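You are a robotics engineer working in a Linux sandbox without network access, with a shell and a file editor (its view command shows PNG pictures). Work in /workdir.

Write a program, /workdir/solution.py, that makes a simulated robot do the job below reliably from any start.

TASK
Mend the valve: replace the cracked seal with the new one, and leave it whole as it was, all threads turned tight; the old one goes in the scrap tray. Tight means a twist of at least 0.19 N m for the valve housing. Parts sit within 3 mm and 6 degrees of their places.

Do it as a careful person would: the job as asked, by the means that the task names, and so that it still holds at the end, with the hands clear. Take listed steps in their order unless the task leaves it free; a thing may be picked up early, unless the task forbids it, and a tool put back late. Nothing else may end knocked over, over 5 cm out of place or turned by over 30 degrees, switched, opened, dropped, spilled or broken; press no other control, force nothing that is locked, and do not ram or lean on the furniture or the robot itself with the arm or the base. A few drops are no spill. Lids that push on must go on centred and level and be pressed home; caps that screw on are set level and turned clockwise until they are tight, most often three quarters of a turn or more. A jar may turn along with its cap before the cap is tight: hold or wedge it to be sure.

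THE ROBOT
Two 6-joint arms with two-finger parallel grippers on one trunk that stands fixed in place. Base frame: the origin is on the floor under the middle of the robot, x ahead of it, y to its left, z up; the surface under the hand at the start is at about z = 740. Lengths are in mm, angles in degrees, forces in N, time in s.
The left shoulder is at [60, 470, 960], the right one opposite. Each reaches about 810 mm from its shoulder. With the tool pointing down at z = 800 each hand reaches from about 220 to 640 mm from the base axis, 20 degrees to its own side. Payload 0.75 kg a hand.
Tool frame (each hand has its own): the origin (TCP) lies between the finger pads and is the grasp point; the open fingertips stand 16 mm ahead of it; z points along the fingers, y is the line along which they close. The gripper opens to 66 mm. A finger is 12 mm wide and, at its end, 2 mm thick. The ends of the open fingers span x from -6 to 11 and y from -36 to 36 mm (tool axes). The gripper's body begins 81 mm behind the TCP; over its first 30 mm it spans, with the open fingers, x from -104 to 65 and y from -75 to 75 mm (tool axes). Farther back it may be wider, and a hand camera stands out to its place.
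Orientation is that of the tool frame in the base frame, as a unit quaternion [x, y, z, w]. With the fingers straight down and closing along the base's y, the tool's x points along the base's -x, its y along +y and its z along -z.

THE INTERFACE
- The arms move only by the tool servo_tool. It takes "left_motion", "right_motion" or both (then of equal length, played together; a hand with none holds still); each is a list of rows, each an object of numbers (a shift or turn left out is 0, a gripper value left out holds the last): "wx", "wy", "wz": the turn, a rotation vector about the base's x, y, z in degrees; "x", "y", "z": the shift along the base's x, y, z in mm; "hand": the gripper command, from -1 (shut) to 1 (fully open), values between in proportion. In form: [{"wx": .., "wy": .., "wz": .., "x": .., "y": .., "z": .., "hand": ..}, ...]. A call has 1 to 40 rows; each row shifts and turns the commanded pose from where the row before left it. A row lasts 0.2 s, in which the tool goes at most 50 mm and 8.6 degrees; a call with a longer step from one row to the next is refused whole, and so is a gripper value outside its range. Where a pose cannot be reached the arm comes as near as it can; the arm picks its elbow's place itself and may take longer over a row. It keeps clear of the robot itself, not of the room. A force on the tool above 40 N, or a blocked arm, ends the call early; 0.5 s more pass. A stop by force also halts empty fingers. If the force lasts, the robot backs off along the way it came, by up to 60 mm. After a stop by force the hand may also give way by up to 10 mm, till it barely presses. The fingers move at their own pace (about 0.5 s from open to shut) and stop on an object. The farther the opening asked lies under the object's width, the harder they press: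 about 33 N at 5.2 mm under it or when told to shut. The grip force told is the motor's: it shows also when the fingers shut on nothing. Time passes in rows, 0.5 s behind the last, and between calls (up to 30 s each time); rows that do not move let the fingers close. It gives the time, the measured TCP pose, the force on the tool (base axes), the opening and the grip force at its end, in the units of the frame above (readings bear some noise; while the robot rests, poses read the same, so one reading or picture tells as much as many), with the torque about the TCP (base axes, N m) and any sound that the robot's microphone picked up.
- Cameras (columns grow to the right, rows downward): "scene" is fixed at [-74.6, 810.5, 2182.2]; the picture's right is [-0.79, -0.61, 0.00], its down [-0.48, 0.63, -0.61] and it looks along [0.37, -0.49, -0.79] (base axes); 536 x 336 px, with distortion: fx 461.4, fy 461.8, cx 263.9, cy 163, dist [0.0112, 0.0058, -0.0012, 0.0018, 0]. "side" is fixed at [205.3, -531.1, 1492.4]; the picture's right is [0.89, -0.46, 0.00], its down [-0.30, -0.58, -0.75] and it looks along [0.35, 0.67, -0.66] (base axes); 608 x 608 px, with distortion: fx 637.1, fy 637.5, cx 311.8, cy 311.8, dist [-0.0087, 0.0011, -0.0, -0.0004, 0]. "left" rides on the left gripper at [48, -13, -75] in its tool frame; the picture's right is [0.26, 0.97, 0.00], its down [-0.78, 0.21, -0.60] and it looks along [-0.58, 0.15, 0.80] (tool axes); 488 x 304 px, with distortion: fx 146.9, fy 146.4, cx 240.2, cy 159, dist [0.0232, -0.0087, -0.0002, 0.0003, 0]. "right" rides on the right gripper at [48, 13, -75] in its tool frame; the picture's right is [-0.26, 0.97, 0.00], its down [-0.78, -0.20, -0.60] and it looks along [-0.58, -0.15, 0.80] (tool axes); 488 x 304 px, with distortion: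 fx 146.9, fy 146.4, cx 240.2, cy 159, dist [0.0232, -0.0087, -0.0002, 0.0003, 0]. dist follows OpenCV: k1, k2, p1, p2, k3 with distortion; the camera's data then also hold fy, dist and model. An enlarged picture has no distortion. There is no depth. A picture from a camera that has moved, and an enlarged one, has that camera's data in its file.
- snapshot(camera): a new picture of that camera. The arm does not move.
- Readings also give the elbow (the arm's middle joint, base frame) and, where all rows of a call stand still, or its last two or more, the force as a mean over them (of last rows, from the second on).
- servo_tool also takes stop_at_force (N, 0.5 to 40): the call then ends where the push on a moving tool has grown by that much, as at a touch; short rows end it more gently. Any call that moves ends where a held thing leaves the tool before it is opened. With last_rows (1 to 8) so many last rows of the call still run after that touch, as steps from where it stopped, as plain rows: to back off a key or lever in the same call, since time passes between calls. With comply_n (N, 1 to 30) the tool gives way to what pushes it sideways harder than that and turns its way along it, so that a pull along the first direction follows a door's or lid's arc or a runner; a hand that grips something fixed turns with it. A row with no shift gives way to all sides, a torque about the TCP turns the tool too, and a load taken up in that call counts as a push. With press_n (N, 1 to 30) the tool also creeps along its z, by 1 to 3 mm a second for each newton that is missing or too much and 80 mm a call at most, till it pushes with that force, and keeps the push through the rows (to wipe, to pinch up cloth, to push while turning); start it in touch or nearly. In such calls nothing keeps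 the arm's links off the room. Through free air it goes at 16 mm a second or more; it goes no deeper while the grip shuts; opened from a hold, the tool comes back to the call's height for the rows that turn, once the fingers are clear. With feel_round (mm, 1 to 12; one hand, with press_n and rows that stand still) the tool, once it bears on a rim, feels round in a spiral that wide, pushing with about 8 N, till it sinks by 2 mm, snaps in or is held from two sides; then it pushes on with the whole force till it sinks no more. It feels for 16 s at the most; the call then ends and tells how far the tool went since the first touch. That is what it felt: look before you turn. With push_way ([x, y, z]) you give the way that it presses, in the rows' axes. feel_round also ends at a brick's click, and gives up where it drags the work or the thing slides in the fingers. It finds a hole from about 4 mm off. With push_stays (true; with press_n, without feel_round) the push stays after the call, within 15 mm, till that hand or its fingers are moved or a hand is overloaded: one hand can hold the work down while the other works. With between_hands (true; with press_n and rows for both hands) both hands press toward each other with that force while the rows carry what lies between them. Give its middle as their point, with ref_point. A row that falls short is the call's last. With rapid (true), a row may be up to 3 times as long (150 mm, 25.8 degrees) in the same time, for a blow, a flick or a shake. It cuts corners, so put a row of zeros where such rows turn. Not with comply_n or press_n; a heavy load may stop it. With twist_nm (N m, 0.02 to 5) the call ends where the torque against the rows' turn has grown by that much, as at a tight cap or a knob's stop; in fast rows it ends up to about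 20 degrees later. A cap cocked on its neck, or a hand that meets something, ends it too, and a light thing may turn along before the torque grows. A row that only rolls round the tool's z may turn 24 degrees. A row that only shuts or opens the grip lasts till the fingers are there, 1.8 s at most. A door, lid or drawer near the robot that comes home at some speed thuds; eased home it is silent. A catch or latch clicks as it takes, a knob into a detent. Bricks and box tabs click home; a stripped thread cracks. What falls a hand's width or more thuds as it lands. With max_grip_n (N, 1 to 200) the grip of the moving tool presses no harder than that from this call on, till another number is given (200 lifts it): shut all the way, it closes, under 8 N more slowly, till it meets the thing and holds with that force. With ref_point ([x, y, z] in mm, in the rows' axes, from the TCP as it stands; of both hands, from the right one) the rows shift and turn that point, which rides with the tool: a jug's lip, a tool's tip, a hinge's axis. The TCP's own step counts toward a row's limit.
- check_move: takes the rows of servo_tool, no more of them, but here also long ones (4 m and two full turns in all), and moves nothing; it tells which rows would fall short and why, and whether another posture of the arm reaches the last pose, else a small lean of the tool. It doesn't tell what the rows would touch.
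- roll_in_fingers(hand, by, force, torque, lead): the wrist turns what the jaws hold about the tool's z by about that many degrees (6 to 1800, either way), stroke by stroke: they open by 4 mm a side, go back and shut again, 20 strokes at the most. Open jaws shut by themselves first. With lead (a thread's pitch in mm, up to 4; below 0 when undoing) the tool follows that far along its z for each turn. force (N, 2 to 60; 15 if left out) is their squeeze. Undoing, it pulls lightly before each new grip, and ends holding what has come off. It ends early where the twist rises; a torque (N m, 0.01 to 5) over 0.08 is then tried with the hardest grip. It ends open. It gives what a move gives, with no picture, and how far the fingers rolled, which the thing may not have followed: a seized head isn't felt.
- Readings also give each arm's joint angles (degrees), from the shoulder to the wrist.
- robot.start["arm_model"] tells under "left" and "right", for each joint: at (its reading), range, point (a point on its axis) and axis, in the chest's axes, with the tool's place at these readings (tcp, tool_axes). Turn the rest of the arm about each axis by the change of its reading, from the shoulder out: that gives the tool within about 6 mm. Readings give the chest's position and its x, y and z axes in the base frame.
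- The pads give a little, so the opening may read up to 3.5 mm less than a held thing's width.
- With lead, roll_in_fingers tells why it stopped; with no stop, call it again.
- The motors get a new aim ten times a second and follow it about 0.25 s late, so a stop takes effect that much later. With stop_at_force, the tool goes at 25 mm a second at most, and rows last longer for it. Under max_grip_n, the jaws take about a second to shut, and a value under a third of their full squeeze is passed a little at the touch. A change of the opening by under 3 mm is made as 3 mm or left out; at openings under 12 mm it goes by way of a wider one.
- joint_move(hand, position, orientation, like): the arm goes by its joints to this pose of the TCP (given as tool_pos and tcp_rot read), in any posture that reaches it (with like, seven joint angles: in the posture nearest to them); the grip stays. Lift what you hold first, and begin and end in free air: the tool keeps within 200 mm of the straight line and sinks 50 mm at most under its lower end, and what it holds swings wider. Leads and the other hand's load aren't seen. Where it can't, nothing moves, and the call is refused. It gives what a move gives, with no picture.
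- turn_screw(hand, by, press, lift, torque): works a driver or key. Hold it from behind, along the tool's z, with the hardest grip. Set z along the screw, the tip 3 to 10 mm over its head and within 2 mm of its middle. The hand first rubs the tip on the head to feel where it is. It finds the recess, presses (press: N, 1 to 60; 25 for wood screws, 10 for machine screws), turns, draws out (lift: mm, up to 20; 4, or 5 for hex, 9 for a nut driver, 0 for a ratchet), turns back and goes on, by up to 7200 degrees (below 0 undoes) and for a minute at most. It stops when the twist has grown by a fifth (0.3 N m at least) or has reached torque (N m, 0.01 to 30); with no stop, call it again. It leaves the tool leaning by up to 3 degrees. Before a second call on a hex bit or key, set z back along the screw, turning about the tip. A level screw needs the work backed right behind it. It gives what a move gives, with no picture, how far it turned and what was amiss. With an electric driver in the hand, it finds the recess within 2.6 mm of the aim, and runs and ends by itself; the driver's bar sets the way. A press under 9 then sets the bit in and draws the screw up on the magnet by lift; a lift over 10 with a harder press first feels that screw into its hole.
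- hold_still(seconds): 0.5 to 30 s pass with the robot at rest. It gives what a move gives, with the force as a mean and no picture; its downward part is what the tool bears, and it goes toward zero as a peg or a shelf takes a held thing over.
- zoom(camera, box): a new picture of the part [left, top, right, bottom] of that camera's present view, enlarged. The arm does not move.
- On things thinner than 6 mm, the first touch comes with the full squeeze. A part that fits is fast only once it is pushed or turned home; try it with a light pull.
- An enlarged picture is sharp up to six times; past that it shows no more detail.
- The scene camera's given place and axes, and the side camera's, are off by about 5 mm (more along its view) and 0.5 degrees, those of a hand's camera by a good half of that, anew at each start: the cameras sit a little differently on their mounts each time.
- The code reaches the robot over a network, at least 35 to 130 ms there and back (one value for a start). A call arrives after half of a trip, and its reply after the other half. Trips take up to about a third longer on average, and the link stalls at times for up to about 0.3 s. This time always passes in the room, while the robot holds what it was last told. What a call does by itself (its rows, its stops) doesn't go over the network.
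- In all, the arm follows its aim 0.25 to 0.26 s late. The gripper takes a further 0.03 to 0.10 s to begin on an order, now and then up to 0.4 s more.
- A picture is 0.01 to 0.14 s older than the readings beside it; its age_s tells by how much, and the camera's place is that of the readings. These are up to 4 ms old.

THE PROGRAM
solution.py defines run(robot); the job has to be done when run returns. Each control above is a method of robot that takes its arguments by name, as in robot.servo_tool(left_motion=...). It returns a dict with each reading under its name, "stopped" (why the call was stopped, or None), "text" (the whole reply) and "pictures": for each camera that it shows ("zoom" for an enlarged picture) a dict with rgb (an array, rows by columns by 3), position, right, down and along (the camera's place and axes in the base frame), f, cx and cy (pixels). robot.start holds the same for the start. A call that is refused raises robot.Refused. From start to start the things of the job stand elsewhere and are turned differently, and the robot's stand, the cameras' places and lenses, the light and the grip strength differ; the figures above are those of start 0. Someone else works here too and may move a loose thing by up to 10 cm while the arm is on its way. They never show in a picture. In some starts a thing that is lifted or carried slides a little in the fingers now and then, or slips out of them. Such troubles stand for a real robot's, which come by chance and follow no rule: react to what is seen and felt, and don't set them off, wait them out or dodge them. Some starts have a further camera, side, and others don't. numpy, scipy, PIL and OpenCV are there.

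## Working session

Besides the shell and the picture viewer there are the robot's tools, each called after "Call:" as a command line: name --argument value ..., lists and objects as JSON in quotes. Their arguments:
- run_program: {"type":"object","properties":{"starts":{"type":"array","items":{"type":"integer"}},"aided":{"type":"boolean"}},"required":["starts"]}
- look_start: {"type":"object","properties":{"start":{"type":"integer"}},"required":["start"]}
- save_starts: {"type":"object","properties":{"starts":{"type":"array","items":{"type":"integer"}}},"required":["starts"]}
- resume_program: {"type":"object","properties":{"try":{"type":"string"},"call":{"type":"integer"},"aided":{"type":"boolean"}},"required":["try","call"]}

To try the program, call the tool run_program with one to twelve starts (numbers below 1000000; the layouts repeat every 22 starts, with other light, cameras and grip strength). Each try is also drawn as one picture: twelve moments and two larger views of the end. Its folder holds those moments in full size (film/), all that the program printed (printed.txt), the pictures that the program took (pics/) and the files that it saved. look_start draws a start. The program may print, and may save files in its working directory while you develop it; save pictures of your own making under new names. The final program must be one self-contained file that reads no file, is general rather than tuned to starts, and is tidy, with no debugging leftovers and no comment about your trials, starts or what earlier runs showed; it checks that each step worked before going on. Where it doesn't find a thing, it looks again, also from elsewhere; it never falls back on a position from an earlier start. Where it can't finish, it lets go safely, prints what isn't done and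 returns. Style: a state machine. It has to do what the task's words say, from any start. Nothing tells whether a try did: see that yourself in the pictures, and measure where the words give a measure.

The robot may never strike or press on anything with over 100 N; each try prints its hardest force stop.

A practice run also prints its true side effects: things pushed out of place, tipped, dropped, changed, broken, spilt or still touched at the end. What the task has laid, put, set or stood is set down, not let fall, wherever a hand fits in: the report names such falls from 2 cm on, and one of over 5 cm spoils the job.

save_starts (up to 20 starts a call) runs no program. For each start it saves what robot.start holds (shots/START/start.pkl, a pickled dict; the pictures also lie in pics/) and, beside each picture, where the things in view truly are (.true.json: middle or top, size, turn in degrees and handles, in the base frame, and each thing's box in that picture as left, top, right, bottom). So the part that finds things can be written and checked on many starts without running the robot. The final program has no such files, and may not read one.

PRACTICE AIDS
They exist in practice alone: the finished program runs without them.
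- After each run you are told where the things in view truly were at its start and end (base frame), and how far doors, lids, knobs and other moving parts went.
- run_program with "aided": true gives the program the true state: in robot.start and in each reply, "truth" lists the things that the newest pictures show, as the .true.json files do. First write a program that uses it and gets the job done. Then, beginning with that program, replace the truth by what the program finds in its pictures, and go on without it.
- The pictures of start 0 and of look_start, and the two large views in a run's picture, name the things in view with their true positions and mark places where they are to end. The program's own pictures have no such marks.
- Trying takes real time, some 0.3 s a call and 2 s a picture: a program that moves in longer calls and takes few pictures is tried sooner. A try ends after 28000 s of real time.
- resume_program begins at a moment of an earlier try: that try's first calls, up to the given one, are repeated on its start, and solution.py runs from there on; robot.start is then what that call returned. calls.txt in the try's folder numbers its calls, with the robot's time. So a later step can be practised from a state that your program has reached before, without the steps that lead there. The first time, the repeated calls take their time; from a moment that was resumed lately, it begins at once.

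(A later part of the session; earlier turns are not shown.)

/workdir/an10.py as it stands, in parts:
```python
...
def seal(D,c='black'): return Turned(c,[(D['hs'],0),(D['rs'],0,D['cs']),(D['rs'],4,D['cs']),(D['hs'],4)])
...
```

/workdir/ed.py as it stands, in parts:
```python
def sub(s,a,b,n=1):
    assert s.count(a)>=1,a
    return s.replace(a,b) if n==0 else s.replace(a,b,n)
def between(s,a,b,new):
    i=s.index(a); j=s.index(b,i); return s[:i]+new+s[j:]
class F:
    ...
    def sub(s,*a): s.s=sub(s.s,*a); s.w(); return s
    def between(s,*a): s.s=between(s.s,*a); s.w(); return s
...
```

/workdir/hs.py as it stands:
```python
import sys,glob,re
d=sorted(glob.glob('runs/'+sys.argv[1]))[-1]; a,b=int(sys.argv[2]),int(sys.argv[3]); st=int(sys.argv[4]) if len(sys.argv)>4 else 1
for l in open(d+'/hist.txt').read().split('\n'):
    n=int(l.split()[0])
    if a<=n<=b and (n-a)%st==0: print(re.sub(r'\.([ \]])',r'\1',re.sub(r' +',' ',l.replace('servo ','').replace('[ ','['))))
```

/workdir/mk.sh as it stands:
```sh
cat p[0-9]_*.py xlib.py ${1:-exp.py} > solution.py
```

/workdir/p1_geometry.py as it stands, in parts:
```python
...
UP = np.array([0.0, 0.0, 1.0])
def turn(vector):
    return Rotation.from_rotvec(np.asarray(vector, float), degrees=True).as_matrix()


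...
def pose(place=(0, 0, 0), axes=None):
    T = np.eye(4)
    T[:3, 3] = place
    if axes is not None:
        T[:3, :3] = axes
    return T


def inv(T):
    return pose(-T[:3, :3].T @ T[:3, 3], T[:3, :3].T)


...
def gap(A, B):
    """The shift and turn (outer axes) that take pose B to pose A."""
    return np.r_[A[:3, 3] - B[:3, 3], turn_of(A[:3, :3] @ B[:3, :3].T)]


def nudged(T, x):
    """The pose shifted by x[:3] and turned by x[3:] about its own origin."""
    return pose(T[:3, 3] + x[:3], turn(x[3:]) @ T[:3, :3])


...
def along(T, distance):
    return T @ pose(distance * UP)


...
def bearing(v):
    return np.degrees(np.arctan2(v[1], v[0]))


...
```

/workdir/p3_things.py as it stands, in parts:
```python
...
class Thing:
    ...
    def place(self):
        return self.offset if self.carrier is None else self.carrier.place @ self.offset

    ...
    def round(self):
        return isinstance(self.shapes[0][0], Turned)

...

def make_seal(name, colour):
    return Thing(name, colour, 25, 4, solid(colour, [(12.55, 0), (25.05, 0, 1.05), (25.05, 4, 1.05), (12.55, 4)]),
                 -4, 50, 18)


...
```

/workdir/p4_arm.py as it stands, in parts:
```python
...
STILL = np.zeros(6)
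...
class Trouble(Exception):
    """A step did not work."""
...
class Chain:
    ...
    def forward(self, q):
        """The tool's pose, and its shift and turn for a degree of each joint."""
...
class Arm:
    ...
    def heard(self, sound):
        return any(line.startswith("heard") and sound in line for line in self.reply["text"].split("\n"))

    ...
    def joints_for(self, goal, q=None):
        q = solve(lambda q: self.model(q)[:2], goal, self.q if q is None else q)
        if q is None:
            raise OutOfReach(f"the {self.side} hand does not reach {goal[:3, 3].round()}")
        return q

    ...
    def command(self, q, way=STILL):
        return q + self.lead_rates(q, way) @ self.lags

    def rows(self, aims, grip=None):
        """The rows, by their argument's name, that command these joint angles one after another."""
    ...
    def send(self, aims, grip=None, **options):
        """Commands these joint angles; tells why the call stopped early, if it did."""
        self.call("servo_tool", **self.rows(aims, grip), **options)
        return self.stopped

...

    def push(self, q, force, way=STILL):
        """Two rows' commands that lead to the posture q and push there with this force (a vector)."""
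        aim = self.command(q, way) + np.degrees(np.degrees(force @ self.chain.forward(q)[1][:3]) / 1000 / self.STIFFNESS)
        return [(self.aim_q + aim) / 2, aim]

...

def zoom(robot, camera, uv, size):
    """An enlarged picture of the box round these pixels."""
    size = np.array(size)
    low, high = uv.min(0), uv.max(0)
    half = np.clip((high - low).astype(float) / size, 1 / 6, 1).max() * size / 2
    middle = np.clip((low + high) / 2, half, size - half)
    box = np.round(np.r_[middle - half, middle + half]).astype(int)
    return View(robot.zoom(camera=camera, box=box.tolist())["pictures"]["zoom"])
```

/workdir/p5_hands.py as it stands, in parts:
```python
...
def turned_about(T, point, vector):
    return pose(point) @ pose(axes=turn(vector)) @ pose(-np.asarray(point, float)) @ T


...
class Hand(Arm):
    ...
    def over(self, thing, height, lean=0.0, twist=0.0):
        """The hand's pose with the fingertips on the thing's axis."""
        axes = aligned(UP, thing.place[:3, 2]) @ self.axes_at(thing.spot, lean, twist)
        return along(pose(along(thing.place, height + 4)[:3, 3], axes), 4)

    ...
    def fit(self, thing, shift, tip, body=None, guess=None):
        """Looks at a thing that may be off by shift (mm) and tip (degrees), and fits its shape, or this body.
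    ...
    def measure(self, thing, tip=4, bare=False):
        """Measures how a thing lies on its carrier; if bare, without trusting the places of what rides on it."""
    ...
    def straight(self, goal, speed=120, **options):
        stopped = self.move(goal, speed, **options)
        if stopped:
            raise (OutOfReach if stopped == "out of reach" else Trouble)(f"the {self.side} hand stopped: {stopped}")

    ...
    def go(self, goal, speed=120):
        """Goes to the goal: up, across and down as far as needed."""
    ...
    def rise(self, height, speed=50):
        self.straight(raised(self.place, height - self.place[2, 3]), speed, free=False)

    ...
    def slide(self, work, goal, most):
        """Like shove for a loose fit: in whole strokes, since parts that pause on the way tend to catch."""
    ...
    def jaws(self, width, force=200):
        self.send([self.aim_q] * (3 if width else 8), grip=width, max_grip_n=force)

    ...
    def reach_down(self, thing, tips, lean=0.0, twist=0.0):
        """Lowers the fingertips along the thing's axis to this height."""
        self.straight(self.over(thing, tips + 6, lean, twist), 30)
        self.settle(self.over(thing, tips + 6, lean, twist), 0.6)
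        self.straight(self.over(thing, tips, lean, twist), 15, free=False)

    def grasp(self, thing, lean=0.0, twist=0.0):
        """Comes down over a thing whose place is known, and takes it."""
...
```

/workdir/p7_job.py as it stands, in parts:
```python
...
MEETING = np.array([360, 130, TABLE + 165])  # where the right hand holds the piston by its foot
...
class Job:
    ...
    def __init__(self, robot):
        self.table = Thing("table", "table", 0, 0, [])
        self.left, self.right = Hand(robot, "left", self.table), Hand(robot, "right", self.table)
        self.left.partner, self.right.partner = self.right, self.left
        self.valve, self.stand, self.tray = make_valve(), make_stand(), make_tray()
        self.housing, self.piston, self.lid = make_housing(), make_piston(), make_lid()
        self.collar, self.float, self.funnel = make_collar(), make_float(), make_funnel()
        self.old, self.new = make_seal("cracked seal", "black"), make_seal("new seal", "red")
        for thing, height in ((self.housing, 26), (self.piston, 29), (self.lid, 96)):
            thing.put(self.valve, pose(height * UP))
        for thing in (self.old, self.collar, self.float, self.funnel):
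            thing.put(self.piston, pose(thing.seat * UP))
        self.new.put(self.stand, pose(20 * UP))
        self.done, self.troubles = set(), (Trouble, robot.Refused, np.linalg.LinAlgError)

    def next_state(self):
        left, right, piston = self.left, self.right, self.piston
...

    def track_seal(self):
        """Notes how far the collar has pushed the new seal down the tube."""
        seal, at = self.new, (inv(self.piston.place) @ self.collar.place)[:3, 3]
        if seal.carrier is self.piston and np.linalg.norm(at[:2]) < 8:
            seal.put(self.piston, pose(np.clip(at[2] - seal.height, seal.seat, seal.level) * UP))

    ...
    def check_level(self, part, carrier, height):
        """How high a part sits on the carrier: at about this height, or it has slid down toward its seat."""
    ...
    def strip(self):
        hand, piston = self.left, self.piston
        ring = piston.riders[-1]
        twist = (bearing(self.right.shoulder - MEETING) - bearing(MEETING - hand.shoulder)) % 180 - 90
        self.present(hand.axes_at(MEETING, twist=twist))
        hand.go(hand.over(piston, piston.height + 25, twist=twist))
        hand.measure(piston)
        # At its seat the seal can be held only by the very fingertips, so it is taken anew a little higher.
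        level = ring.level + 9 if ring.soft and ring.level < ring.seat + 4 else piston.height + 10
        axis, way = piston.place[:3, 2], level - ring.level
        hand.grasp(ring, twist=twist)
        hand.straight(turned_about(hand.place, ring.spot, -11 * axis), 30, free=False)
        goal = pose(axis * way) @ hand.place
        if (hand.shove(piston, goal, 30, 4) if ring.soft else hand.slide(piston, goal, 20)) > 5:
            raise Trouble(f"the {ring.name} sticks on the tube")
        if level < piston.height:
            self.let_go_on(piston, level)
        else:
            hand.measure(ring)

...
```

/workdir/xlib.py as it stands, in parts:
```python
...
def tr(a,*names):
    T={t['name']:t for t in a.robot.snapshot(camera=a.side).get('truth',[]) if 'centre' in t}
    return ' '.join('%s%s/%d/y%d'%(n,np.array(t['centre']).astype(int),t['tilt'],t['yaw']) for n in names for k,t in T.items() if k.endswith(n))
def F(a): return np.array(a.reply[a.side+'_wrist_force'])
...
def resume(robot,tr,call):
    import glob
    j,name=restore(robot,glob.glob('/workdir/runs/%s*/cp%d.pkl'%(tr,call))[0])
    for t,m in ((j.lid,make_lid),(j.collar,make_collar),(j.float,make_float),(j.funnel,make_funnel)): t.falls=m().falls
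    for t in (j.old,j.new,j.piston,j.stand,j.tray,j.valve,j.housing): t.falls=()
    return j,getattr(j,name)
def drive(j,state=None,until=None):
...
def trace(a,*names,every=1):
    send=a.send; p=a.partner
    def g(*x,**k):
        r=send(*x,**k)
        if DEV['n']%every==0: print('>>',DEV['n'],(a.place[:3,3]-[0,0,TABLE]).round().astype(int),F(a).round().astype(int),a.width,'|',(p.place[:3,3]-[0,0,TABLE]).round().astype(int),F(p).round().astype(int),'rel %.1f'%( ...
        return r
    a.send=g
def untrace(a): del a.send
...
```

Call:
resume_program --try "088_start74" --call 164 --aided true

```text
start 74: the program ran to its end; ended at 472 s after 47 calls; force stops 0; side effects: fv piston is still touched; picture: runs/089_start74/film.png
truly, at the start (base frame, mm): valve piston middle [570.0, 310.0, 822.0], turned -90.0 degrees; new seal middle [420.0, 140.0, 762.0], turned -113.0 degrees; backing collar middle [570.0, 310.0, 799.0], turned -90.0 degrees; valve housing middle [570.0, 310.0, 804.0], turned -90.0 degrees; housing lid middle [570.0, 310.0, 845.0], turned -90.0 degrees; overflow funnel middle [570.0, 310.0, 884.0], turned -90.0 degrees; cracked seal middle [570.0, 310.0, 789.0], turned -90.0 degrees; scrap top [570.0, -180.0, 744.0], turned -90.0 degrees; seal stand middle [420.0, 140.0, 753.0], turned -113.0 degrees; scrap tray middle [570.0, -180.0, 752.0], turned -90.0 degrees
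truly, at the end (base frame, mm): valve piston middle [361.0, 130.0, 933.0], turned -124.0 degrees; new seal middle [420.0, 140.0, 762.0], turned -113.0 degrees; backing collar middle [342.0, 629.0, 748.0], turned -67.0 degrees; valve float middle [480.0, 518.0, 752.0], turned -97.0 degrees; valve housing middle [570.0, 310.0, 804.0], turned -90.0 degrees; housing lid middle [372.0, 519.0, 749.0], turned -86.0 degrees; overflow funnel middle [423.0, 589.0, 759.0], turned -54.0 degrees; cracked seal middle [362.0, 130.0, 949.0], turned -142.0 degrees; scrap top [570.0, -180.0, 744.0], turned -90.0 degrees; seal stand middle [420.0, 140.0, 753.0], turned -113.0 degrees; scrap tray middle [570.0, -180.0, 752.0], turned -90.0 degrees; leaflet middle [781.0, 262.0, 873.0], turned -77.0 degrees
1 137 176] [-1 -1  0] rel 18.4 cracked seal[360 132 941]/1/y-143 piston[359 132 963]/1/y-123
>> 177 [362 132 195] [ 10 -10  -5] 47.6 | [362 136 176] [ 0 -2  4] rel 18.6 cracked seal[361 132 942]/2/y-144 piston[360 132 964]/1/y-123
>> 179 [362 132 198] [ -4   7 -19] 47.6 | [362 136 179] [0 1 8] rel 18.8 cracked seal[361 132 945]/2/y-143 piston[360 131 967]/2/y-123
>> 181 [362 132 200] [ -5   7 -21] 47.6 | [362 136 181] [0 1 9] rel 18.6 cracked seal[361 132 947]/2/y-143 piston[360 131 969]/2/y-123
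>> 183 [363 131 204] [-11  15 -19] 47.6 | [363 136 183] [ 1  0 14] rel 20.5 cracked seal[362 131 951]/3/y-143 piston[361 131 971]/2/y-123
>> 185 [364 130 211] [-13  16 -20] 47.6 | [364 135 184] [ 1  1 13] rel 26.6 cracked seal[363 130 958]/3/y-143 piston[362 130 971]/2/y-124
>> 187 [365 129 217] [-15  17 -21] 47.3 | [365 135 184] [ 2  2 11] rel 32.9 cracked seal[364 129 964]/3/y-144 piston[363 129 972]/2/y-124
>> 189 [365 129 221] [-16  17 -20] 47.3 | [365 135 187] [ 4  6 10] rel 34.6 cracked seal[364 129 968]/3/y-144 piston[363 129 974]/3/y-124
>> 191 [365 129 225] [-12  12 -18] 47.3 | [366 134 187] [ 2  2 14] rel 38.0 cracked seal[364 128 972]/3/y-144 piston[364 129 975]/3/y-124
>> 193 [366 128 229] [-14  16 -22] 47.3 | [366 134 187] [ 2  2 12] rel 41.5 cracked seal[365 128 975]/3/y-144 piston[364 128 975]/3/y-124
>> 195 [366 128 233] [ -7   7 -24] 47.3 | [367 134 187] [ 3  3 16] rel 45.8 cracked seal[365 128 980]/3/y-143 piston[365 128 975]/3/y-124
>> 197 [367 128 234] [-10  10 -23] 47.3 | [367 134 187] [ 0 -3 15] rel 47.4 cracked seal[365 127 981]/3/y-143 piston[365 128 975]/3/y-124
>> 199 [367 128 239] [-12  13 -24] 47.6 | [367 134 187] [ 0 -2 14] rel 51.9 cracked seal[366 127 985]/7/y-143 piston[366 128 974]/3/y-124
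>> 201 [368 127 242] [-14  14 -23] 47.3 | [368 134 187] [ 2  1 13] rel 55.1 cracked seal[366 127 987]/10/y-143 piston[366 128 974]/3/y-124
>> 203 [367 128 247] [-10  10 -29] 47.3 | [367 134 188] [ 0 -3 18] rel 58.4 cracked seal[366 127 992]/11/y-142 piston[366 128 976]/3/y-124
>> 205 [367 128 250] [ -2   2 -27] 47.3 | [367 134 191] [-1 -7 20] rel 58.7 cracked seal[366 127 994]/11/y-142 piston[366 128 978]/3/y-124
>> 207 [367 127 253] [ -3   6 -32] 47.6 | [367 134 192] [ 2  0 19] rel 61.4 cracked seal[365 127 996]/12/y-142 piston[365 128 979]/3/y-124
>> 209 [368 126 258] [ -4   7 -11] 44.9 | [368 133 188] [3 4 7] rel 70.0 cracked seal[364 129 962]/12/y-142 piston[363 129 946]/1/y-124
END Trouble('the cracked seal has slipped out of the left hand')
```

```bash
cd /workdir && head -12 runs/089_start74/printed.txt | cut -c1-200; cat > exp.py <<'E'
def test(robot):
    j,s=resume(robot,'088_start74',164)
    hand,piston,other=j.left,j.piston,j.right
    ring=piston.riders[-1]
    twist = (bearing(j.right.shoulder - MEETING) - bearing(MEETING - hand.shoulder)) % 180 - 90
    hand.go(hand.over(piston, piston.height + 25, twist=twist))
    hand.measure(piston)
    hand.grasp(ring, twist=twist)
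    home=other.q; rel=inv(piston.place)@hand.place; last=0
    for force in (0,4,4,7,7,7,7,10,10,10,10,10,10,13,13,13,13):
        ang=-12 if last>=0 else 12
        z=(inv(piston.place)@hand.place)[2,3]-rel[2,3]
        if z>60: break
        push=force*piston.place[:3,2]; aims=[]
        for a in np.linspace(last,ang,5)[1:]:
            q=hand.joints_for(along(piston.place,z+2)@pose(axes=turn(a*UP))@rel)
            aims.append(hand.push(q,push,np.clip((q-hand.q)/0.05,-1,1))[1])
        o=other.push(home,-0.7*push)
        hand.send(aims,**other.rows([o[0],o[1],o[1],o[1]])); last=ang
        print('>>',force,ang,'z%.1f'%((inv(piston.place)@hand.place)[2,3]-rel[2,3]),F(hand).round(),F(other).round(),'M%.2f'%hand.twist,tr(hand,'cracked seal','piston').replace('cracked seal',''))
E
sh mk.sh
```

```text
>> ff 29.8
>> ff 29.6 47.6
>> 173 [362 132 193] [ 6 -7  3] 47.6 | [362 136 175] [ 0  0 -1] rel 18.6 cracked seal[361 132 940]/1/y-144 piston[360 132 962]/1/y-123
>> 175 [361 133 194] [ -4   6 -11] 47.6 | [361 137 176] [-1 -1  0] rel 18.4 cracked seal[360 132 941]/1/y-143 piston[359 132 963]/1/y-123
>> 177 [362 132 195] [ 10 -10  -5] 47.6 | [362 136 176] [ 0 -2  4] rel 18.6 cracked seal[361 132 942]/2/y-144 piston[360 132 964]/1/y-123
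>> 179 [362 132 198] [ -4   7 -19] 47.6 | [362 136 179] [0 1 8] rel 18.8 cracked seal[361 132 945]/2/y-143 piston[360 131 967]/2/y-123
>> 181 [362 132 200] [ -5   7 -21] 47.6 | [362 136 181] [0 1 9] rel 18.6 cracked seal[361 132 947]/2/y-143 piston[360 131 969]/2/y-123
>> 183 [363 131 204] [-11  15 -19] 47.6 | [363 136 183] [ 1  0 14] rel 20.5 cracked seal[362 131 951]/3/y-143 piston[361 131 971]/2/y-123
>> 185 [364 130 211] [-13  16 -20] 47.6 | [364 135 184] [ 1  1 13] rel 26.6 cracked seal[363 130 958]/3/y-143 piston[362 130 971]/2/y-124
>> 187 [365 129 217] [-15  17 -21] 47.3 | [365 135 184] [ 2  2 11] rel 32.9 cracked seal[364 129 964]/3/y-144 piston[363 129 972]/2/y-124
>> 189 [365 129 221] [-16  17 -20] 47.3 | [365 135 187] [ 4  6 10] rel 34.6 cracked seal[364 129 968]/3/y-144 piston[363 129 974]/3/y-124
>> 191 [365 129 225] [-12  12 -18] 47.3 | [366 134 187] [ 2  2 14] rel 38.0 cracked seal[364 128 972]/3/y-144 piston[364 129 975]/3/y-124
```

Call:
resume_program --try "088_start74" --call 164 --aided true

```text
start 74: the program ran to its end; ended at 471 s after 40 calls; force stops 0; side effects: fv worn is still touched; fv piston is still touched; picture: runs/090_start74/film.png
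truly, at the start (base frame, mm): valve piston middle [570.0, 310.0, 822.0], turned -90.0 degrees; new seal middle [420.0, 140.0, 762.0], turned -113.0 degrees; backing collar middle [570.0, 310.0, 799.0], turned -90.0 degrees; valve housing middle [570.0, 310.0, 804.0], turned -90.0 degrees; housing lid middle [570.0, 310.0, 845.0], turned -90.0 degrees; overflow funnel middle [570.0, 310.0, 884.0], turned -90.0 degrees; cracked seal middle [570.0, 310.0, 789.0], turned -90.0 degrees; scrap top [570.0, -180.0, 744.0], turned -90.0 degrees; seal stand middle [420.0, 140.0, 753.0], turned -113.0 degrees; scrap tray middle [570.0, -180.0, 752.0], turned -90.0 degrees
truly, at the end (base frame, mm): valve piston middle [363.0, 130.0, 967.0], turned -124.0 degrees; new seal middle [420.0, 140.0, 762.0], turned -113.0 degrees; backing collar middle [342.0, 629.0, 748.0], turned -67.0 degrees; valve float middle [480.0, 518.0, 752.0], turned -97.0 degrees; valve housing middle [570.0, 310.0, 804.0], turned -90.0 degrees; housing lid middle [372.0, 519.0, 749.0], turned -86.0 degrees; overflow funnel middle [423.0, 589.0, 759.0], turned -54.0 degrees; cracked seal middle [363.0, 129.0, 995.0], turned -144.0 degrees; scrap top [570.0, -180.0, 744.0], turned -90.0 degrees; seal stand middle [420.0, 140.0, 753.0], turned -113.0 degrees; scrap tray middle [570.0, -180.0, 752.0], turned -90.0 degrees; leaflet middle [781.0, 262.0, 873.0], turned -77.0 degrees
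>> 0 -12 z1.0 [ -4.   5. -10.] [-0. -2.  0.] M0.26 [361 133 942]/1/y-145 piston[361 132 964]/1/y-123
>> 4 12 z2.0 [ 10. -13.  -2.] [-0. -1.  4.] M-0.27 [361 132 943]/1/y-122 piston[361 132 964]/1/y-123
>> 4 -12 z3.4 [ -5.   6. -13.] [-0.  1.  2.] M0.25 [361 132 945]/1/y-144 piston[361 132 964]/1/y-124
>> 7 12 z5.4 [ -8.   9. -12.] [ 1. -1.  5.] M-0.18 [361 131 948]/1/y-122 piston[361 132 965]/1/y-123
>> 7 -12 z7.9 [-2.  4. -3.] [-0. -0.  4.] M0.24 [362 132 950]/1/y-144 piston[361 132 965]/1/y-124
>> 7 12 z10.0 [ 12. -12.  -5.] [-1. -0.  4.] M-0.21 [362 131 952]/1/y-122 piston[361 132 965]/1/y-123
>> 7 -12 z11.8 [ -1.   2. -15.] [0. 0. 6.] M0.22 [362 132 954]/1/y-144 piston[361 132 965]/1/y-124
>> 10 12 z14.1 [  7.  -8. -10.] [2. 3. 6.] M-0.15 [362 131 956]/1/y-122 piston[362 131 965]/1/y-124
>> 10 -12 z17.5 [ -9.  10. -11.] [3. 4. 5.] M0.20 [362 131 960]/1/y-145 piston[362 131 965]/1/y-124
>> 10 12 z20.6 [10. -9. -9.] [3. 3. 5.] M-0.21 [362 130 964]/2/y-121 piston[362 131 965]/1/y-123
>> 10 -12 z24.1 [-11.  15. -14.] [2. 4. 6.] M0.21 [362 130 967]/1/y-144 piston[362 131 965]/1/y-123
>> 10 12 z27.1 [  1.  -1. -16.] [3. 2. 6.] M-0.19 [362 130 970]/1/y-122 piston[361 131 966]/2/y-123
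>> 10 -12 z30.6 [ -9.  11. -17.] [2. 2. 7.] M0.19 [362 130 974]/1/y-144 piston[362 130 966]/2/y-123
>> 13 12 z34.9 [ -0.   2. -18.] [-0. -1. 10.] M-0.20 [362 129 978]/1/y-121 piston[362 130 966]/2/y-123
>> 13 -12 z40.2 [-5.  5. -9.] [2. 2. 9.] M0.20 [363 130 983]/1/y-144 piston[362 130 966]/1/y-124
>> 13 12 z44.8 [ -2.   2. -20.] [2. 2. 8.] M-0.14 [363 129 988]/2/y-122 piston[362 130 966]/2/y-124
>> 13 -12 z51.1 [-13.  15. -14.] [2. 2. 8.] M0.19 [363 129 995]/1/y-144 piston[363 130 967]/1/y-124
END ok
```

```bash
cd /workdir && cat ed.py; for d in runs/088_start* runs/086_start*; do echo -n "$d: "; awk '/^== /{s=$2} /shove/ && (s=="start_seal"||s=="thread_collar"||s=="strip"){gsub(/work moved.*/,""); gsub(/shove|calls,|short/,""); gsub(/  +/," "); printf "%s%s; ", substr(s,1,7), $0}' $d/full.txt; echo; done | cut -c1-330
```

```text
def sub(s,a,b,n=1):
    assert s.count(a)>=1,a
    return s.replace(a,b) if n==0 else s.replace(a,b,n)
def between(s,a,b,new):
    i=s.index(a); j=s.index(b,i); return s[:i]+new+s[j:]
class F:
    def __init__(s,n):
        import glob; s.p=glob.glob('/workdir/p%d_*.py'%n)[0] if isinstance(n,int) else n; s.s=open(s.p).read()
    def sub(s,*a): s.s=sub(s.s,*a); s.w(); return s
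    def between(s,*a): s.s=between(s.s,*a); s.w(); return s
    def w(s): open(s.p,'w').write(s.s)
runs/088_start64: strip 8 0.2 F [ 4.2 -5.1 3. ] ; strip 47 -49.8 F [ 0.2 0.8 -1. ] ; start_s 21 -0.5 F [ 2.5 -2.9 1.3] ; thread_ 33 0.4 F [-3.5 5.1 -0.4] ; 
runs/088_start65: strip 7 -1.1 F [-0.6 0.4 -2.5] ; strip 23 -0.9 F [-7.1 7.7 -8.4] ; start_s 19 0.4 F [ 1.6 -0.1 -1.1] ; thread_ 33 -0.4 F [ 5. -5.4 3.3] ; 
runs/088_start66: strip 8 0.3 F [-1.9 3.3 -5. ] ; strip 35 -18.4 F [-3.9 3.1 0.4] ; start_s 19 0.3 F [ 2.5 -3.1 0. ] ; thread_ 35 0.4 F [-0.8 2.5 -0.5] ; 
runs/088_start67: strip 8 0.2 F [ 1.3 -0.1 0.1] ; strip 23 -1.2 F [ 9.5 -11. 7.7] ; start_s 22 0.2 F [ 7.1 -8.4 4.4] ; thread_ 34 -0.2 F [ 4.3 -5.7 0.4] ; 
runs/088_start68: strip 7 -3.7 F [ 1.6 -3. -1.3] ; strip 22 -2.0 F [ 11.7 -12.4 6.4] ; start_s 21 0.3 F [ 0.9 -1.1 -2.5] ; thread_ 13 6.0 F [ 12.5 -13. 9.3] ; thread_ 35 -0.1 F [-0.3 1.2 -1.5] ; 
runs/088_start69: strip 6 0.3 F [ 3.5 -4.2 0.3] ; strip 23 -12.3 F [ 4.3 -5.3 3.7] ; start_s 24 0.2 F [ 5.5 -5. 2.8] ; thread_ 35 -0.4 F [ 6.5 -6.1 2.9] ; 
runs/088_start70: strip 3 -1.1 F [ 0.4 -1.1 1.6] ; strip 6 -1.7 F [-2.7 1.2 -3.7] ; strip 23 0.3 F [ 4.7 -6.3 2.7] ; start_s 21 -0.6 F [ 3.9 -4.3 1.8] ; thread_ 35 -1.6 F [ 1.6 -2.5 0.8] ; 
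runs/088_start71: strip 7 -0.0 F [ 0.5 -1.1 -2.3] ; strip 24 -7.7 F [ 5.3 -5.7 3.4] ; start_s 20 0.3 F [-4.2 4.7 -5.6] ; thread_ 33 0.1 F [ 0.5 -0.1 -0.2] ; 
runs/088_start72: strip 8 -1.9 F [ 7.1 -7.2 2.9] ; strip 23 -18.5 F [ 0.2 -0.7 -0.3] ; start_s 16 0.1 F [-2.9 2.9 -4.8] ; thread_ 34 -0.5 F [ 6. -5.7 -2.5] ; 
runs/088_start73: strip 6 0.2 F [-0.9 1.8 -3.2] ; strip 22 0.2 F [-0.1 0.2 -1.9] ; start_s 19 -1.6 F [-3.3 2.5 -4.9] ; thread_ 34 -1.0 F [ 2.5 -2. -1.3] ; 
runs/088_start74: strip 8 -2.0 F [ 5.6 -6.3 -0.1] ; stripTROUBLE strip call 187 the cracked seal has slipped out of the left hand ['logged_', '', 'press']; stripTROUBLE strip call 211 the cracked seal has slipped out of the left hand ['logged_', '', 'press']; stripTROUBLE strip call 233 the cracked seal has slipped out of the le
runs/088_start75: strip 8 -1.0 F [ 0.4 0.4 -1.4] ; strip 23 -10.7 F [-2.9 3.9 -4.1] ; start_s 18 -0.2 F [ 1.4 -2.4 -0.4] ; thread_ 32 -1.7 F [-0.7 0.7 -1.8] ; 
runs/086_start52: strip 7 -0.6 F [ 0.9 -0.6 -1. ] ; strip 22 0.2 F [ 1.4 -0.9 1.8] ; start_s 20 -0.5 F [-0.3 -0.2 -2.2] ; thread_ 33 -0.6 F [-1.7 3.2 -1.7] ; 
runs/086_start53: strip 8 0.2 F [-2. 1.9 -3.5] ; strip 24 -18.3 F [ 7.7 -9. 6.7] ; start_s 20 -1.5 F [-4.9 3.9 -3.1] ; thread_ 34 -0.5 F [ 6.1 -7.6 4.1] ; 
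runs/086_start54: strip 8 -2.4 F [-3.3 4.6 -3.5] ; strip 23 -21.0 F [-1.2 1. -2.1] ; start_s 22 0.2 F [ 1.2 -2. 1. ] ; thread_ 34 -0.2 F [ 2.1 -1.9 -0.5] ; 
runs/086_start55: strip 6 -0.1 F [-3.2 2.6 -5.4] ; strip 26 -13.5 F [-9.2 9.9 -5. ] ; start_s 22 0.4 F [-2.7 3.1 -4.6] ; thread_ 33 0.1 F [ 2. -3. 2.1] ; 
runs/086_start56: strip 6 -0.7 F [ 1.5 0.2 -1.9] ; strip 23 -0.6 F [ 5.2 -4.4 3.8] ; start_s 17 -0.5 F [ 2.2 -2.7 -1.7] ; thread_ 32 0.1 F [ 4.5 -5. 1.8] ; 
runs/086_start57: strip 6 -1.5 F [ 6.6 -6.1 2.3] ; strip 23 -1.3 F [ 3.1 -3.6 2.4] ; start_s 22 -1.8 F [ 2.8 -2.8 1.7] ; thread_ 35 -1.9 F [-2.1 3.8 -2.3] ; 
runs/086_start58: strip 7 -1.0 F [ 4.2 -3.4 1.6] ; strip 21 -0.7 F [-4.6 3.8 -5.2] ; start_s 21 -0.5 F [ 5.5 -4.8 3.7] ; thread_ 32 -0.7 F [0.5 0.3 0.3] ; 
runs/086_start59: strip 7 -1.5 F [ 0.6 -0.6 -0.9] ; strip 23 -11.2 F [ 7.4 -9. 5. ] ; start_s 25 0.0 F [ 4.1 -2.5 1.4] ; thread_ 35 -0.6 F [ 2.1 1.2 -1.3] ; 
runs/086_start60: strip 7 -1.1 F [ 7.4 -6.9 1.2] ; strip 23 -8.6 F [ 1.7 -2.1 0.1] ; start_s 23 -0.6 F [-1.6 0.4 -2.6] ; thread_ 35 -0.5 F [ 5.6 -6.9 1.8] ; 
runs/086_start61: strip 4 -2.4 F [-0.4 0.4 -3.4] ; strip 6 -0.1 F [ 0.4 -0.1 -1.5] ; strip 23 -0.2 F [ 9.2 -9.2 7.6] ; start_s 19 -1.2 F [-0.8 1.2 -4.3] ; thread_ 32 0.2 F [ 4.9 -7. 1.5] ; 
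runs/086_start62: strip 6 -3.1 F [ 1.7 -1.8 -1. ] ; strip 22 -4.4 F [ 7.8 -9. 6.7] ; start_s 19 -1.2 F [-5.6 5.8 -6.8] ; thread_ 33 -2.9 F [ 0.4 -0.4 -0.7] ; 
runs/086_start63: strip 8 -0.9 F [-5.6 6.7 -7.7] ; strip 24 -8.9 F [ 0.9 0.6 -2.4] ; start_s 23 -0.1 F [-4.7 5.9 -5.9] ; thread_ 35 0.1 F [ 0.6 -1.8 0.4] ; 
```

```bash
cd /workdir && python3 - <<'E'
from ed import *
F(4).between('    def push(self, q, force','def zoom(','''    def push(self, q, force, rows, way=STILL):
        """The commands, row by row, that lead to the posture q and push there with this force (a vector)."""
        torque = force @ self.chain.forward(q)[1][:3]
        aim = self.command(q, way) + np.degrees(np.degrees(torque) / 1000 / self.STIFFNESS)
        return np.linspace(self.aim_q, aim, rows + 1)[1:]

    def shove(self, work, goal, most, step, twist=0):
        """Goes to the goal along the work's axis, with up to most newtons; tells how far it fell short.

        Where the other hand holds the work it pushes back, and the goal moves with the work.
        Twisting to and fro by twist degrees eases a tight fit.
        """
        other, home, rows = self.partner, self.partner.q, 4 if twist else 2
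        goal, force, trim, stalls, angle = inv(work.place) @ goal, 0.0, np.zeros(6), 0, 0
        sign = np.sign((goal - inv(work.place) @ self.place)[2, 3])

        def left():
            return sign * (goal - inv(work.place) @ self.place)[2, 3]

        def short_by(distance):
            return work.place @ pose(-sign * distance * UP, turn(angle * UP)) @ goal

        def press(q, newtons):
            push = sign * newtons * work.place[:3, 2]
            back = other.rows(other.push(home, -0.7 * push, rows)) if work.carrier is other else {}
            return self.send(self.push(q, push, rows, np.clip((q - self.q) / 0.05, -1, 1)), **back)

        for i in range(150):
            before = left()
            if before < 0.4 or stalls > 3 or self.heard("snap"):
                break
            trim = np.clip(0.9 * trim + 0.4 * gap(short_by(before), self.place), -3, 3)
            angle = twist * (-1) ** i
            if press(self.joints_for(nudged(short_by(max(before - step, 0)), trim)), force):
                force, stalls = 0.6 * force, stalls + 1
                continue
            gained = before - left()
            stalls += force >= most and gained < 0.3
            force = np.clip(force + np.clip(min(step, before) - gained, -3, 1 + (most - force) / 3), 0, most)
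        short = left()
        press(self.q, 0)
        return short


''')
F(7).between('''        hand.straight(turned_about(hand.place, ring.spot, -11''','''            raise Trouble(f"the {ring.name} sticks on the tube")''','''        goal = pose(axis * way) @ hand.place
        hand.straight(turned_about(hand.place, ring.spot, -11 * axis), 30, free=False)
        if (hand.shove(piston, goal, 18, 4, 11) if ring.soft else hand.slide(piston, pose(axis * way) @ hand.place, 20)) > 5:
''')
F(7).sub('make_seal("cracked seal", "black"), make_seal("new seal", "red")','make_seal("cracked seal", "black", -8), make_seal("new seal", "red", -4)')
F(3).sub('def make_seal(name, colour):','def make_seal(name, colour, tips):').sub('''                 -4, 50, 18)''','''                 tips, 50, 18)''')
E
grep -n "\.push(" p*.py xlib.py; grep -n -- "-11\|11 \* axis" old/*/p7_job.py | head -5; ls old
cat > exp.py <<'E'
def test(robot):
    j,s=resume(robot,'088_start74',282); j.old.tips=-8
    c=j.left.close_on
    def close(*a,**k):
        c(*a,**k)
        if DEV['n']<300: trace(j.left,'cracked seal',every=3)
    j.left.close_on=close
    try: s()
    except Trouble as e: print('>>',e)
    del j.left.close_on; untrace(j.left)
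    drive(j,j.recover,'thread_float')
E
sh mk.sh
```

```text
p4_arm.py:298:            back = other.rows(other.push(home, -0.7 * push, rows)) if work.carrier is other else {}
p4_arm.py:299:            return self.send(self.push(q, push, rows, np.clip((q - self.q) / 0.05, -1, 1)), **back)
old/v067/p7_job.py:149:        hand.straight(turned_about(hand.place, ring.spot, -11 * axis), 30, free=False)
old/v072/p7_job.py:246:        hand.straight(turned_about(hand.place, ring.spot, -11 * axis), 30, free=False)
old/v078/p7_job.py:221:        for angle in (3, -3, 5, -5, 7, -7, 9, -9, 11, -11):
old/v078/p7_job.py:280:        hand.straight(turned_about(hand.place, ring.spot, -11 * axis), 30, free=False)
old/v086/p7_job.py:283:        for angle in (3, -3, 5, -5, 7, -7, 9, -9, 11, -11):
p1_geometry.py
p2_vision.py
p3_things.py
p4_arm.py
p5_hands.py
p7_table.py
v067
v072
v078
v086
v088
xlib.py
```

Call:
resume_program --try "088_start74" --call 282 --aided true

```text
start 74: the program ran to its end; ended at 642 s after 14 calls; force stops 1, the hardest at 40 N; side effects: fv worn is still touched; fv piston is still touched; picture: runs/091_start74/film.png
truly, at the start (base frame, mm): valve piston middle [570.0, 310.0, 822.0], turned -90.0 degrees; new seal middle [420.0, 140.0, 762.0], turned -113.0 degrees; backing collar middle [570.0, 310.0, 799.0], turned -90.0 degrees; valve housing middle [570.0, 310.0, 804.0], turned -90.0 degrees; housing lid middle [570.0, 310.0, 845.0], turned -90.0 degrees; overflow funnel middle [570.0, 310.0, 884.0], turned -90.0 degrees; cracked seal middle [570.0, 310.0, 789.0], turned -90.0 degrees; scrap top [570.0, -180.0, 744.0], turned -90.0 degrees; seal stand middle [420.0, 140.0, 753.0], turned -113.0 degrees; scrap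 tray middle [570.0, -180.0, 752.0], turned -90.0 degrees
truly, at the end (base frame, mm): valve piston middle [362.0, 133.0, 949.0], turned -133.0 degrees; new seal middle [420.0, 140.0, 762.0], turned -113.0 degrees; backing collar middle [342.0, 629.0, 748.0], turned -67.0 degrees; valve float middle [480.0, 518.0, 752.0], turned -97.0 degrees; valve housing middle [570.0, 310.0, 804.0], turned -90.0 degrees; housing lid middle [372.0, 519.0, 749.0], turned -86.0 degrees; overflow funnel middle [423.0, 589.0, 759.0], turned -54.0 degrees; cracked seal middle [363.0, 135.0, 958.0], turned -172.0 degrees; scrap top [570.0, -180.0, 744.0], turned -90.0 degrees; seal stand middle [420.0, 140.0, 753.0], turned -113.0 degrees; scrap tray middle [570.0, -180.0, 752.0], turned -90.0 degrees; leaflet middle [781.0, 262.0, 873.0], turned -77.0 degrees
>> the fingers missed the cracked seal
END AttributeError("'Hand' object has no attribute 'send'")[('untrace', 1908)]
```

```bash
cd /workdir && cat runs/091_start74/full.txt | head -8; python3 hs.py 091_start74 0 999; python3 - <<'E'
from dev import *
L=pickle.load(open('runs/088_start74/log.pkl','rb'))
print([ (i,e['tag']) for i,e in enumerate(L)][30:])
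E
```

```text
   #0 l piston 0.71 n204 [-0.8 -1.2 -0.1 -0.6  0.5] err [0.2 1.  0.9] tilt 1.8/2
   close cracked seal at [-0.8  0.1 -7.7] -> [ 0.1  1.8 -6.5] w 34.7 F [ 3.4 -3.6  0.1] [ 2.4 -0.3  0.4]
>> the fingers missed the cracked seal
Traceback (most recent call last):
  File "solution.py", line 1859, in run
    try: test(robot)
         ~~~~^^^^^^^
  File "solution.py", line 1931, in test
283 t618.0 [361.6 127.9 349.1] F[3 -5 2] w66.0 | [333.9 123.6 139.1] F[0 -1 0] w29.9
284 t620.0 [361.7 128 349.3] F[2 -5 1] w66.0 | [332.1 124 159 ] F[0 1 -4] w29.9
285 t622.0 [359.2 128.3 304.5] F[-3 1 -4] w66.0 | [332.2 124.1 159.5] F[-0 2 -5] w29.9
287 t627.4 [361.6 127.2 236.3] F[-0 1 -2] w66.0 | [332.6 124.2 160.6] F[0 2 -4] w29.9
288 t628.8 [361.3 127.1 236.3] F[5 -5 1] w66.0 | [332.7 124.2 160.9] F[1 3 -4] w29.9
289 t630.2 [361.1 127 236.3] F[5 -5 2] w66.0 | [332.7 124.5 161.2] F[1 2 -3] w29.9
290 t631.6 [361.1 127 236.4] F[2 -3 -1] w66.0 | [332.7 124.5 161.4] F[0 2 -3] w29.9
291 t633.0 [360.6 125.3 236.6] F[1 0 -2] w66.0 | [332.8 124.5 161.7] F[1 1 -4] w29.9
292 t634.5 [360.5 125.5 236.6] F[4 -3 0] w66.0 | [332.5 124.5 161.9] F[1 1 -3] w29.9
293 t635.9 [360.3 125.7 236.4] F[5 -5 1] w66.0 | [332.5 124.5 162.1] F[0 2 -3] w29.9
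294 t637.3 [360.2 126.1 236.2] F[3 -2 0] w66.0 | [332.5 124.5 162.3] F[1 1 -3] w29.9
295 t639.1 [359.7 126.4 232.9] F[3 -4 0] w66.0 | [332.6 124.3 162.6] F[1 1 -4] w29.9
296 t641.5 [361.1 128.2 233.4] F[2 -0 0] w34.7 | [332.9 124.4 162.1] F[0 0 -3] w29.9
[(30, 'l piston 0.92'), (31, 'l piston 0.98'), (32, 'l piston 0.93'), (33, 'l piston 0.67'), (34, 'l piston 0.84'), (35, 'l piston 0.68'), (36, 'l piston 0.78'), (37, 'l piston 0.67'), (38, 'l piston 0.66'), (39, 'l piston 0.67'), (40, 'l piston 0.65'), (41, 'l piston 0.66'), (42, 'l piston 0.73'), (43, 'l piston 0.65'), (44, 'l piston 0.66'), (45, 'l piston 0.66'), (46, 'l piston 0.67'), (47, 'l piston 0.48'), (48, 'l piston 0.50'), (49, 'l piston 0.65')]
```

View /workdir/runs/091_start74/film.png

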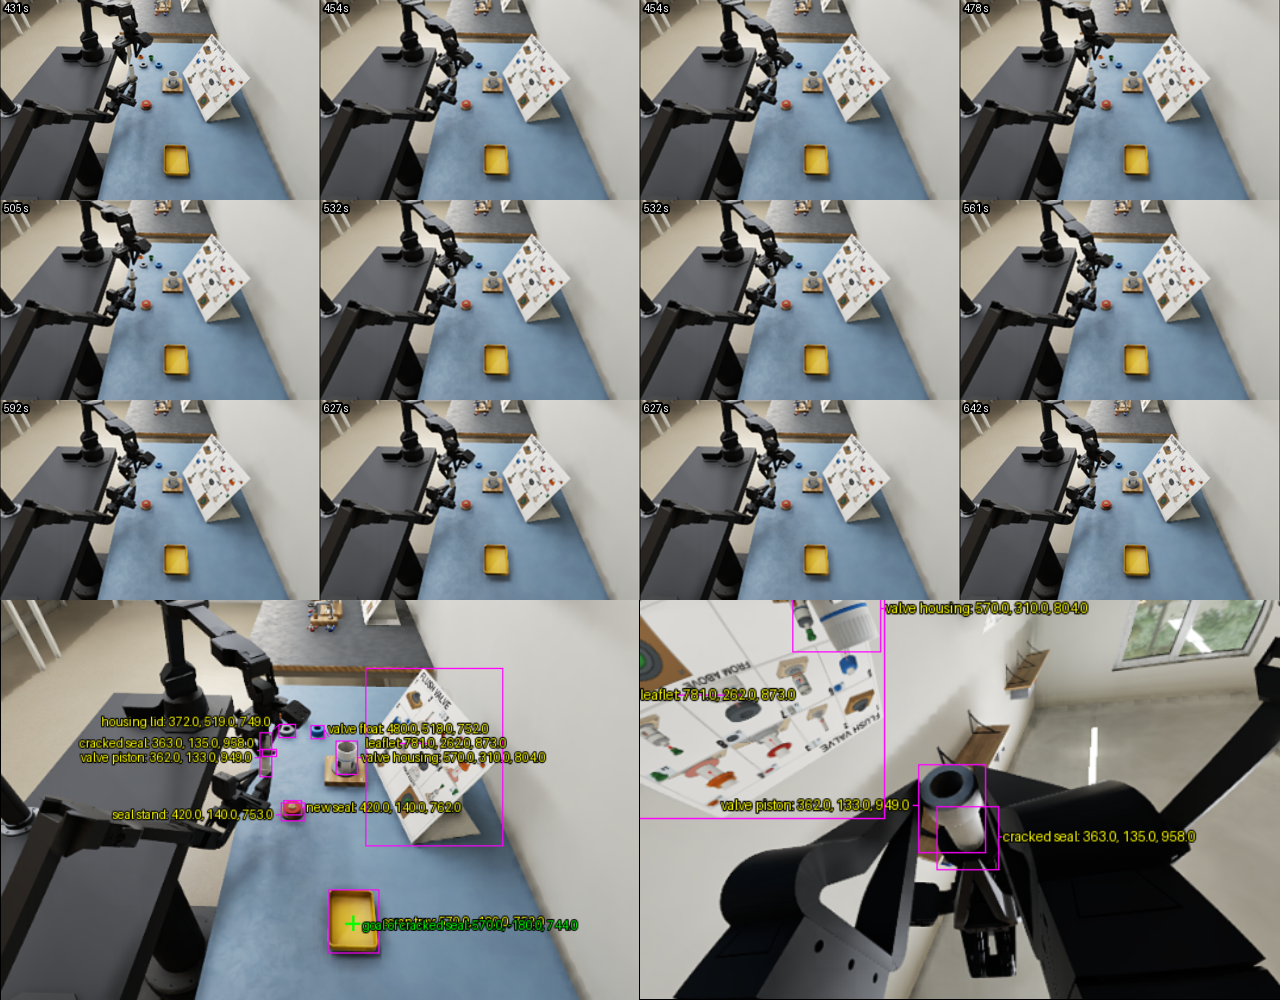

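```bash
cd /workdir && python3 - <<'E'
from ed import *
F(7).between('''        # At its seat the seal can be held''','''        if level < piston.height:''','''        if self.askew and ring.soft:
            self.flatten(ring, twist)
        # At its seat the seal can be held only by the very fingertips, so it is taken anew a little higher.
        level = ring.level + 9 if ring.soft and ring.level < ring.seat + 4 else piston.height + 10
        axis, way, self.askew = piston.place[:3, 2], level - ring.level, True
        hand.grasp(ring, twist=twist)
        if ring.soft:
            short = hand.shove(piston, pose(axis * way) @ hand.place, 18, 4, 11)
        else:
            hand.straight(turned_about(hand.place, ring.spot, -11 * axis), 30, free=False)
            short = hand.slide(piston, pose(axis * way) @ hand.place, 20)
        if short > 5:
            raise Trouble(f"the {ring.name} sticks on the tube")
        self.askew = False
''')
F(7).sub('''    def track_seal(self):''','''    def flatten(self, seal, twist):
        """Presses a seal that may hang askew on the tube flat with both fingertips."""
        hand, piston = self.left, self.piston
        hand.jaws(36)
        hand.reach_down(seal, 12, twist=twist)
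        hand.shove(piston, hand.over(piston, max(seal.level - 8, seal.seat + 4), twist=twist), 22, 2)
        level = (inv(piston.place) @ hand.place)[2, 3] - seal.height
        hand.rise(piston.top + 25)
        hand.jaws(66)
        self.check_level(seal, piston, level)

    def track_seal(self):''')
F(7).sub('''        self.done, self.troubles = set(), (Trouble, robot.Refused, np.linalg.LinAlgError)
''','''        self.done, self.troubles = set(), (Trouble, robot.Refused, np.linalg.LinAlgError)
        self.askew = False  # whether the last pull at a ring has failed
''')
F('xlib.py').sub("    return j,getattr(j,name)","    j.old.tips=-8; j.askew=getattr(j,'askew',False)\n    return j,getattr(j,name)")
E
cat > exp.py <<'E'
def test(robot):
    j,s=resume(robot,'088_start74',282); j.askew=True
    trace(j.left,'cracked seal',every=4)
    try: s()
    except Trouble as e: print('>>',e)
    untrace(j.left)
    drive(j,None,'thread_float')
E
sh mk.sh
```

```text
(no output)
```

Call:
resume_program --try "088_start74" --call 282 --aided true

```text
start 74: the program ran to its end; ended at 901 s after 188 calls; force stops 0; side effects: fv piston is still touched; picture: runs/092_start74/film.png
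truly, at the start (base frame, mm): valve piston middle [570.0, 310.0, 822.0], turned -90.0 degrees; new seal middle [420.0, 140.0, 762.0], turned -113.0 degrees; backing collar middle [570.0, 310.0, 799.0], turned -90.0 degrees; valve housing middle [570.0, 310.0, 804.0], turned -90.0 degrees; housing lid middle [570.0, 310.0, 845.0], turned -90.0 degrees; overflow funnel middle [570.0, 310.0, 884.0], turned -90.0 degrees; cracked seal middle [570.0, 310.0, 789.0], turned -90.0 degrees; scrap top [570.0, -180.0, 744.0], turned -90.0 degrees; seal stand middle [420.0, 140.0, 753.0], turned -113.0 degrees; scrap tray middle [570.0, -180.0, 752.0], turned -90.0 degrees
truly, at the end (base frame, mm): valve piston middle [361.0, 131.0, 955.0], turned -133.0 degrees; new seal middle [361.0, 131.0, 922.0], turned -120.0 degrees; backing collar middle [362.0, 132.0, 932.0], turned -145.0 degrees; valve float middle [480.0, 518.0, 752.0], turned -97.0 degrees; valve housing middle [570.0, 310.0, 804.0], turned -90.0 degrees; housing lid middle [372.0, 519.0, 749.0], turned -86.0 degrees; overflow funnel middle [423.0, 589.0, 759.0], turned -54.0 degrees; cracked seal middle [330.0, -2.0, 742.0], turned 157.0 degrees; scrap top [570.0, -180.0, 744.0], turned -90.0 degrees; seal stand middle [420.0, 139.0, 753.0], turned -113.0 degrees; scrap tray middle [570.0, -180.0, 752.0], turned -90.0 degrees; leaflet middle [781.0, 262.0, 873.0], turned -77.0 degrees
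>> 288 [360 130 238] [  9 -10   4] 36.0 | [360 130 158] [ 1  3 -3] rel 80.1 cracked seal[359 128 958]/16/y-171
>> 292 [360 129 230] [ 12 -11   2] 36.0 | [360 130 158] [ 0  2 -5] rel 72.1 cracked seal[359 128 958]/16/y-171
>> 296 [360 129 226] [ 3 -4  9] 36.0 | [360 130 157] [-1 -2 -5] rel 68.1 cracked seal[360 128 958]/16/y-171
>> 300 [359 129 222] [ 2 -4 10] 36.0 | [359 131 157] [ 2  5 -9] rel 64.6 cracked seal[358 129 957]/9/y-170
>> 304 [358 130 218] [ 2 -4 11] 36.4 | [359 131 157] [  1   3 -11] rel 60.4 cracked seal[357 130 955]/3/y-171
>> 308 [357 131 215] [-6  4 11] 36.4 | [358 132 155] [  1   4 -15] rel 59.4 cracked seal[357 131 952]/2/y-170
>> 312 [358 131 212] [-10   8  12] 36.4 | [359 131 156] [ -3  -3 -12] rel 56.2 cracked seal[358 131 949]/2/y-171
>> 316 [358 132 210] [ 6 -7  4] 36.0 | [358 131 156] [-3 -3 -1] rel 54.2 cracked seal[357 131 948]/2/y-170
>> 324 [360 130 204] [ 0 -1 -1] 66.0 | [360 132 161] [ 0  0 -2] rel 43.1 cracked seal[359 131 953]/1/y-170
>> 328 [359 131 207] [ 6 -6 -8] 48.3 | [359 133 163] [ 0  2 -1] rel 43.8 cracked seal[358 131 956]/0/y-180
>> 332 [359 132 218] [  9 -10 -12] 48.3 | [358 134 167] [2 4 2] rel 51.3 cracked seal[357 132 966]/1/y-160
>> 336 [360 133 232] [ -3   3 -15] 48.3 | [360 134 169] [0 0 7] rel 63.1 cracked seal[359 133 981]/0/y180
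>> 340 [361 133 245] [  4  -7 -15] 48.3 | [360 134 170] [2 5 6] rel 74.8 cracked seal[359 133 993]/1/y-160
>> 344 [360 134 260] [-14  14 -19] 48.3 | [360 134 172] [0 2 9] rel 87.8 cracked seal[ 359  134 1009]/0/y180
>> 348 [363 137 281] [ 14 -13   5] 48.3 | [360 134 161] [2 3 1] rel 120.1 cracked seal[ 362  137 1030]/1/y-158
== thread_float call 470 t 900.5
END ok
```

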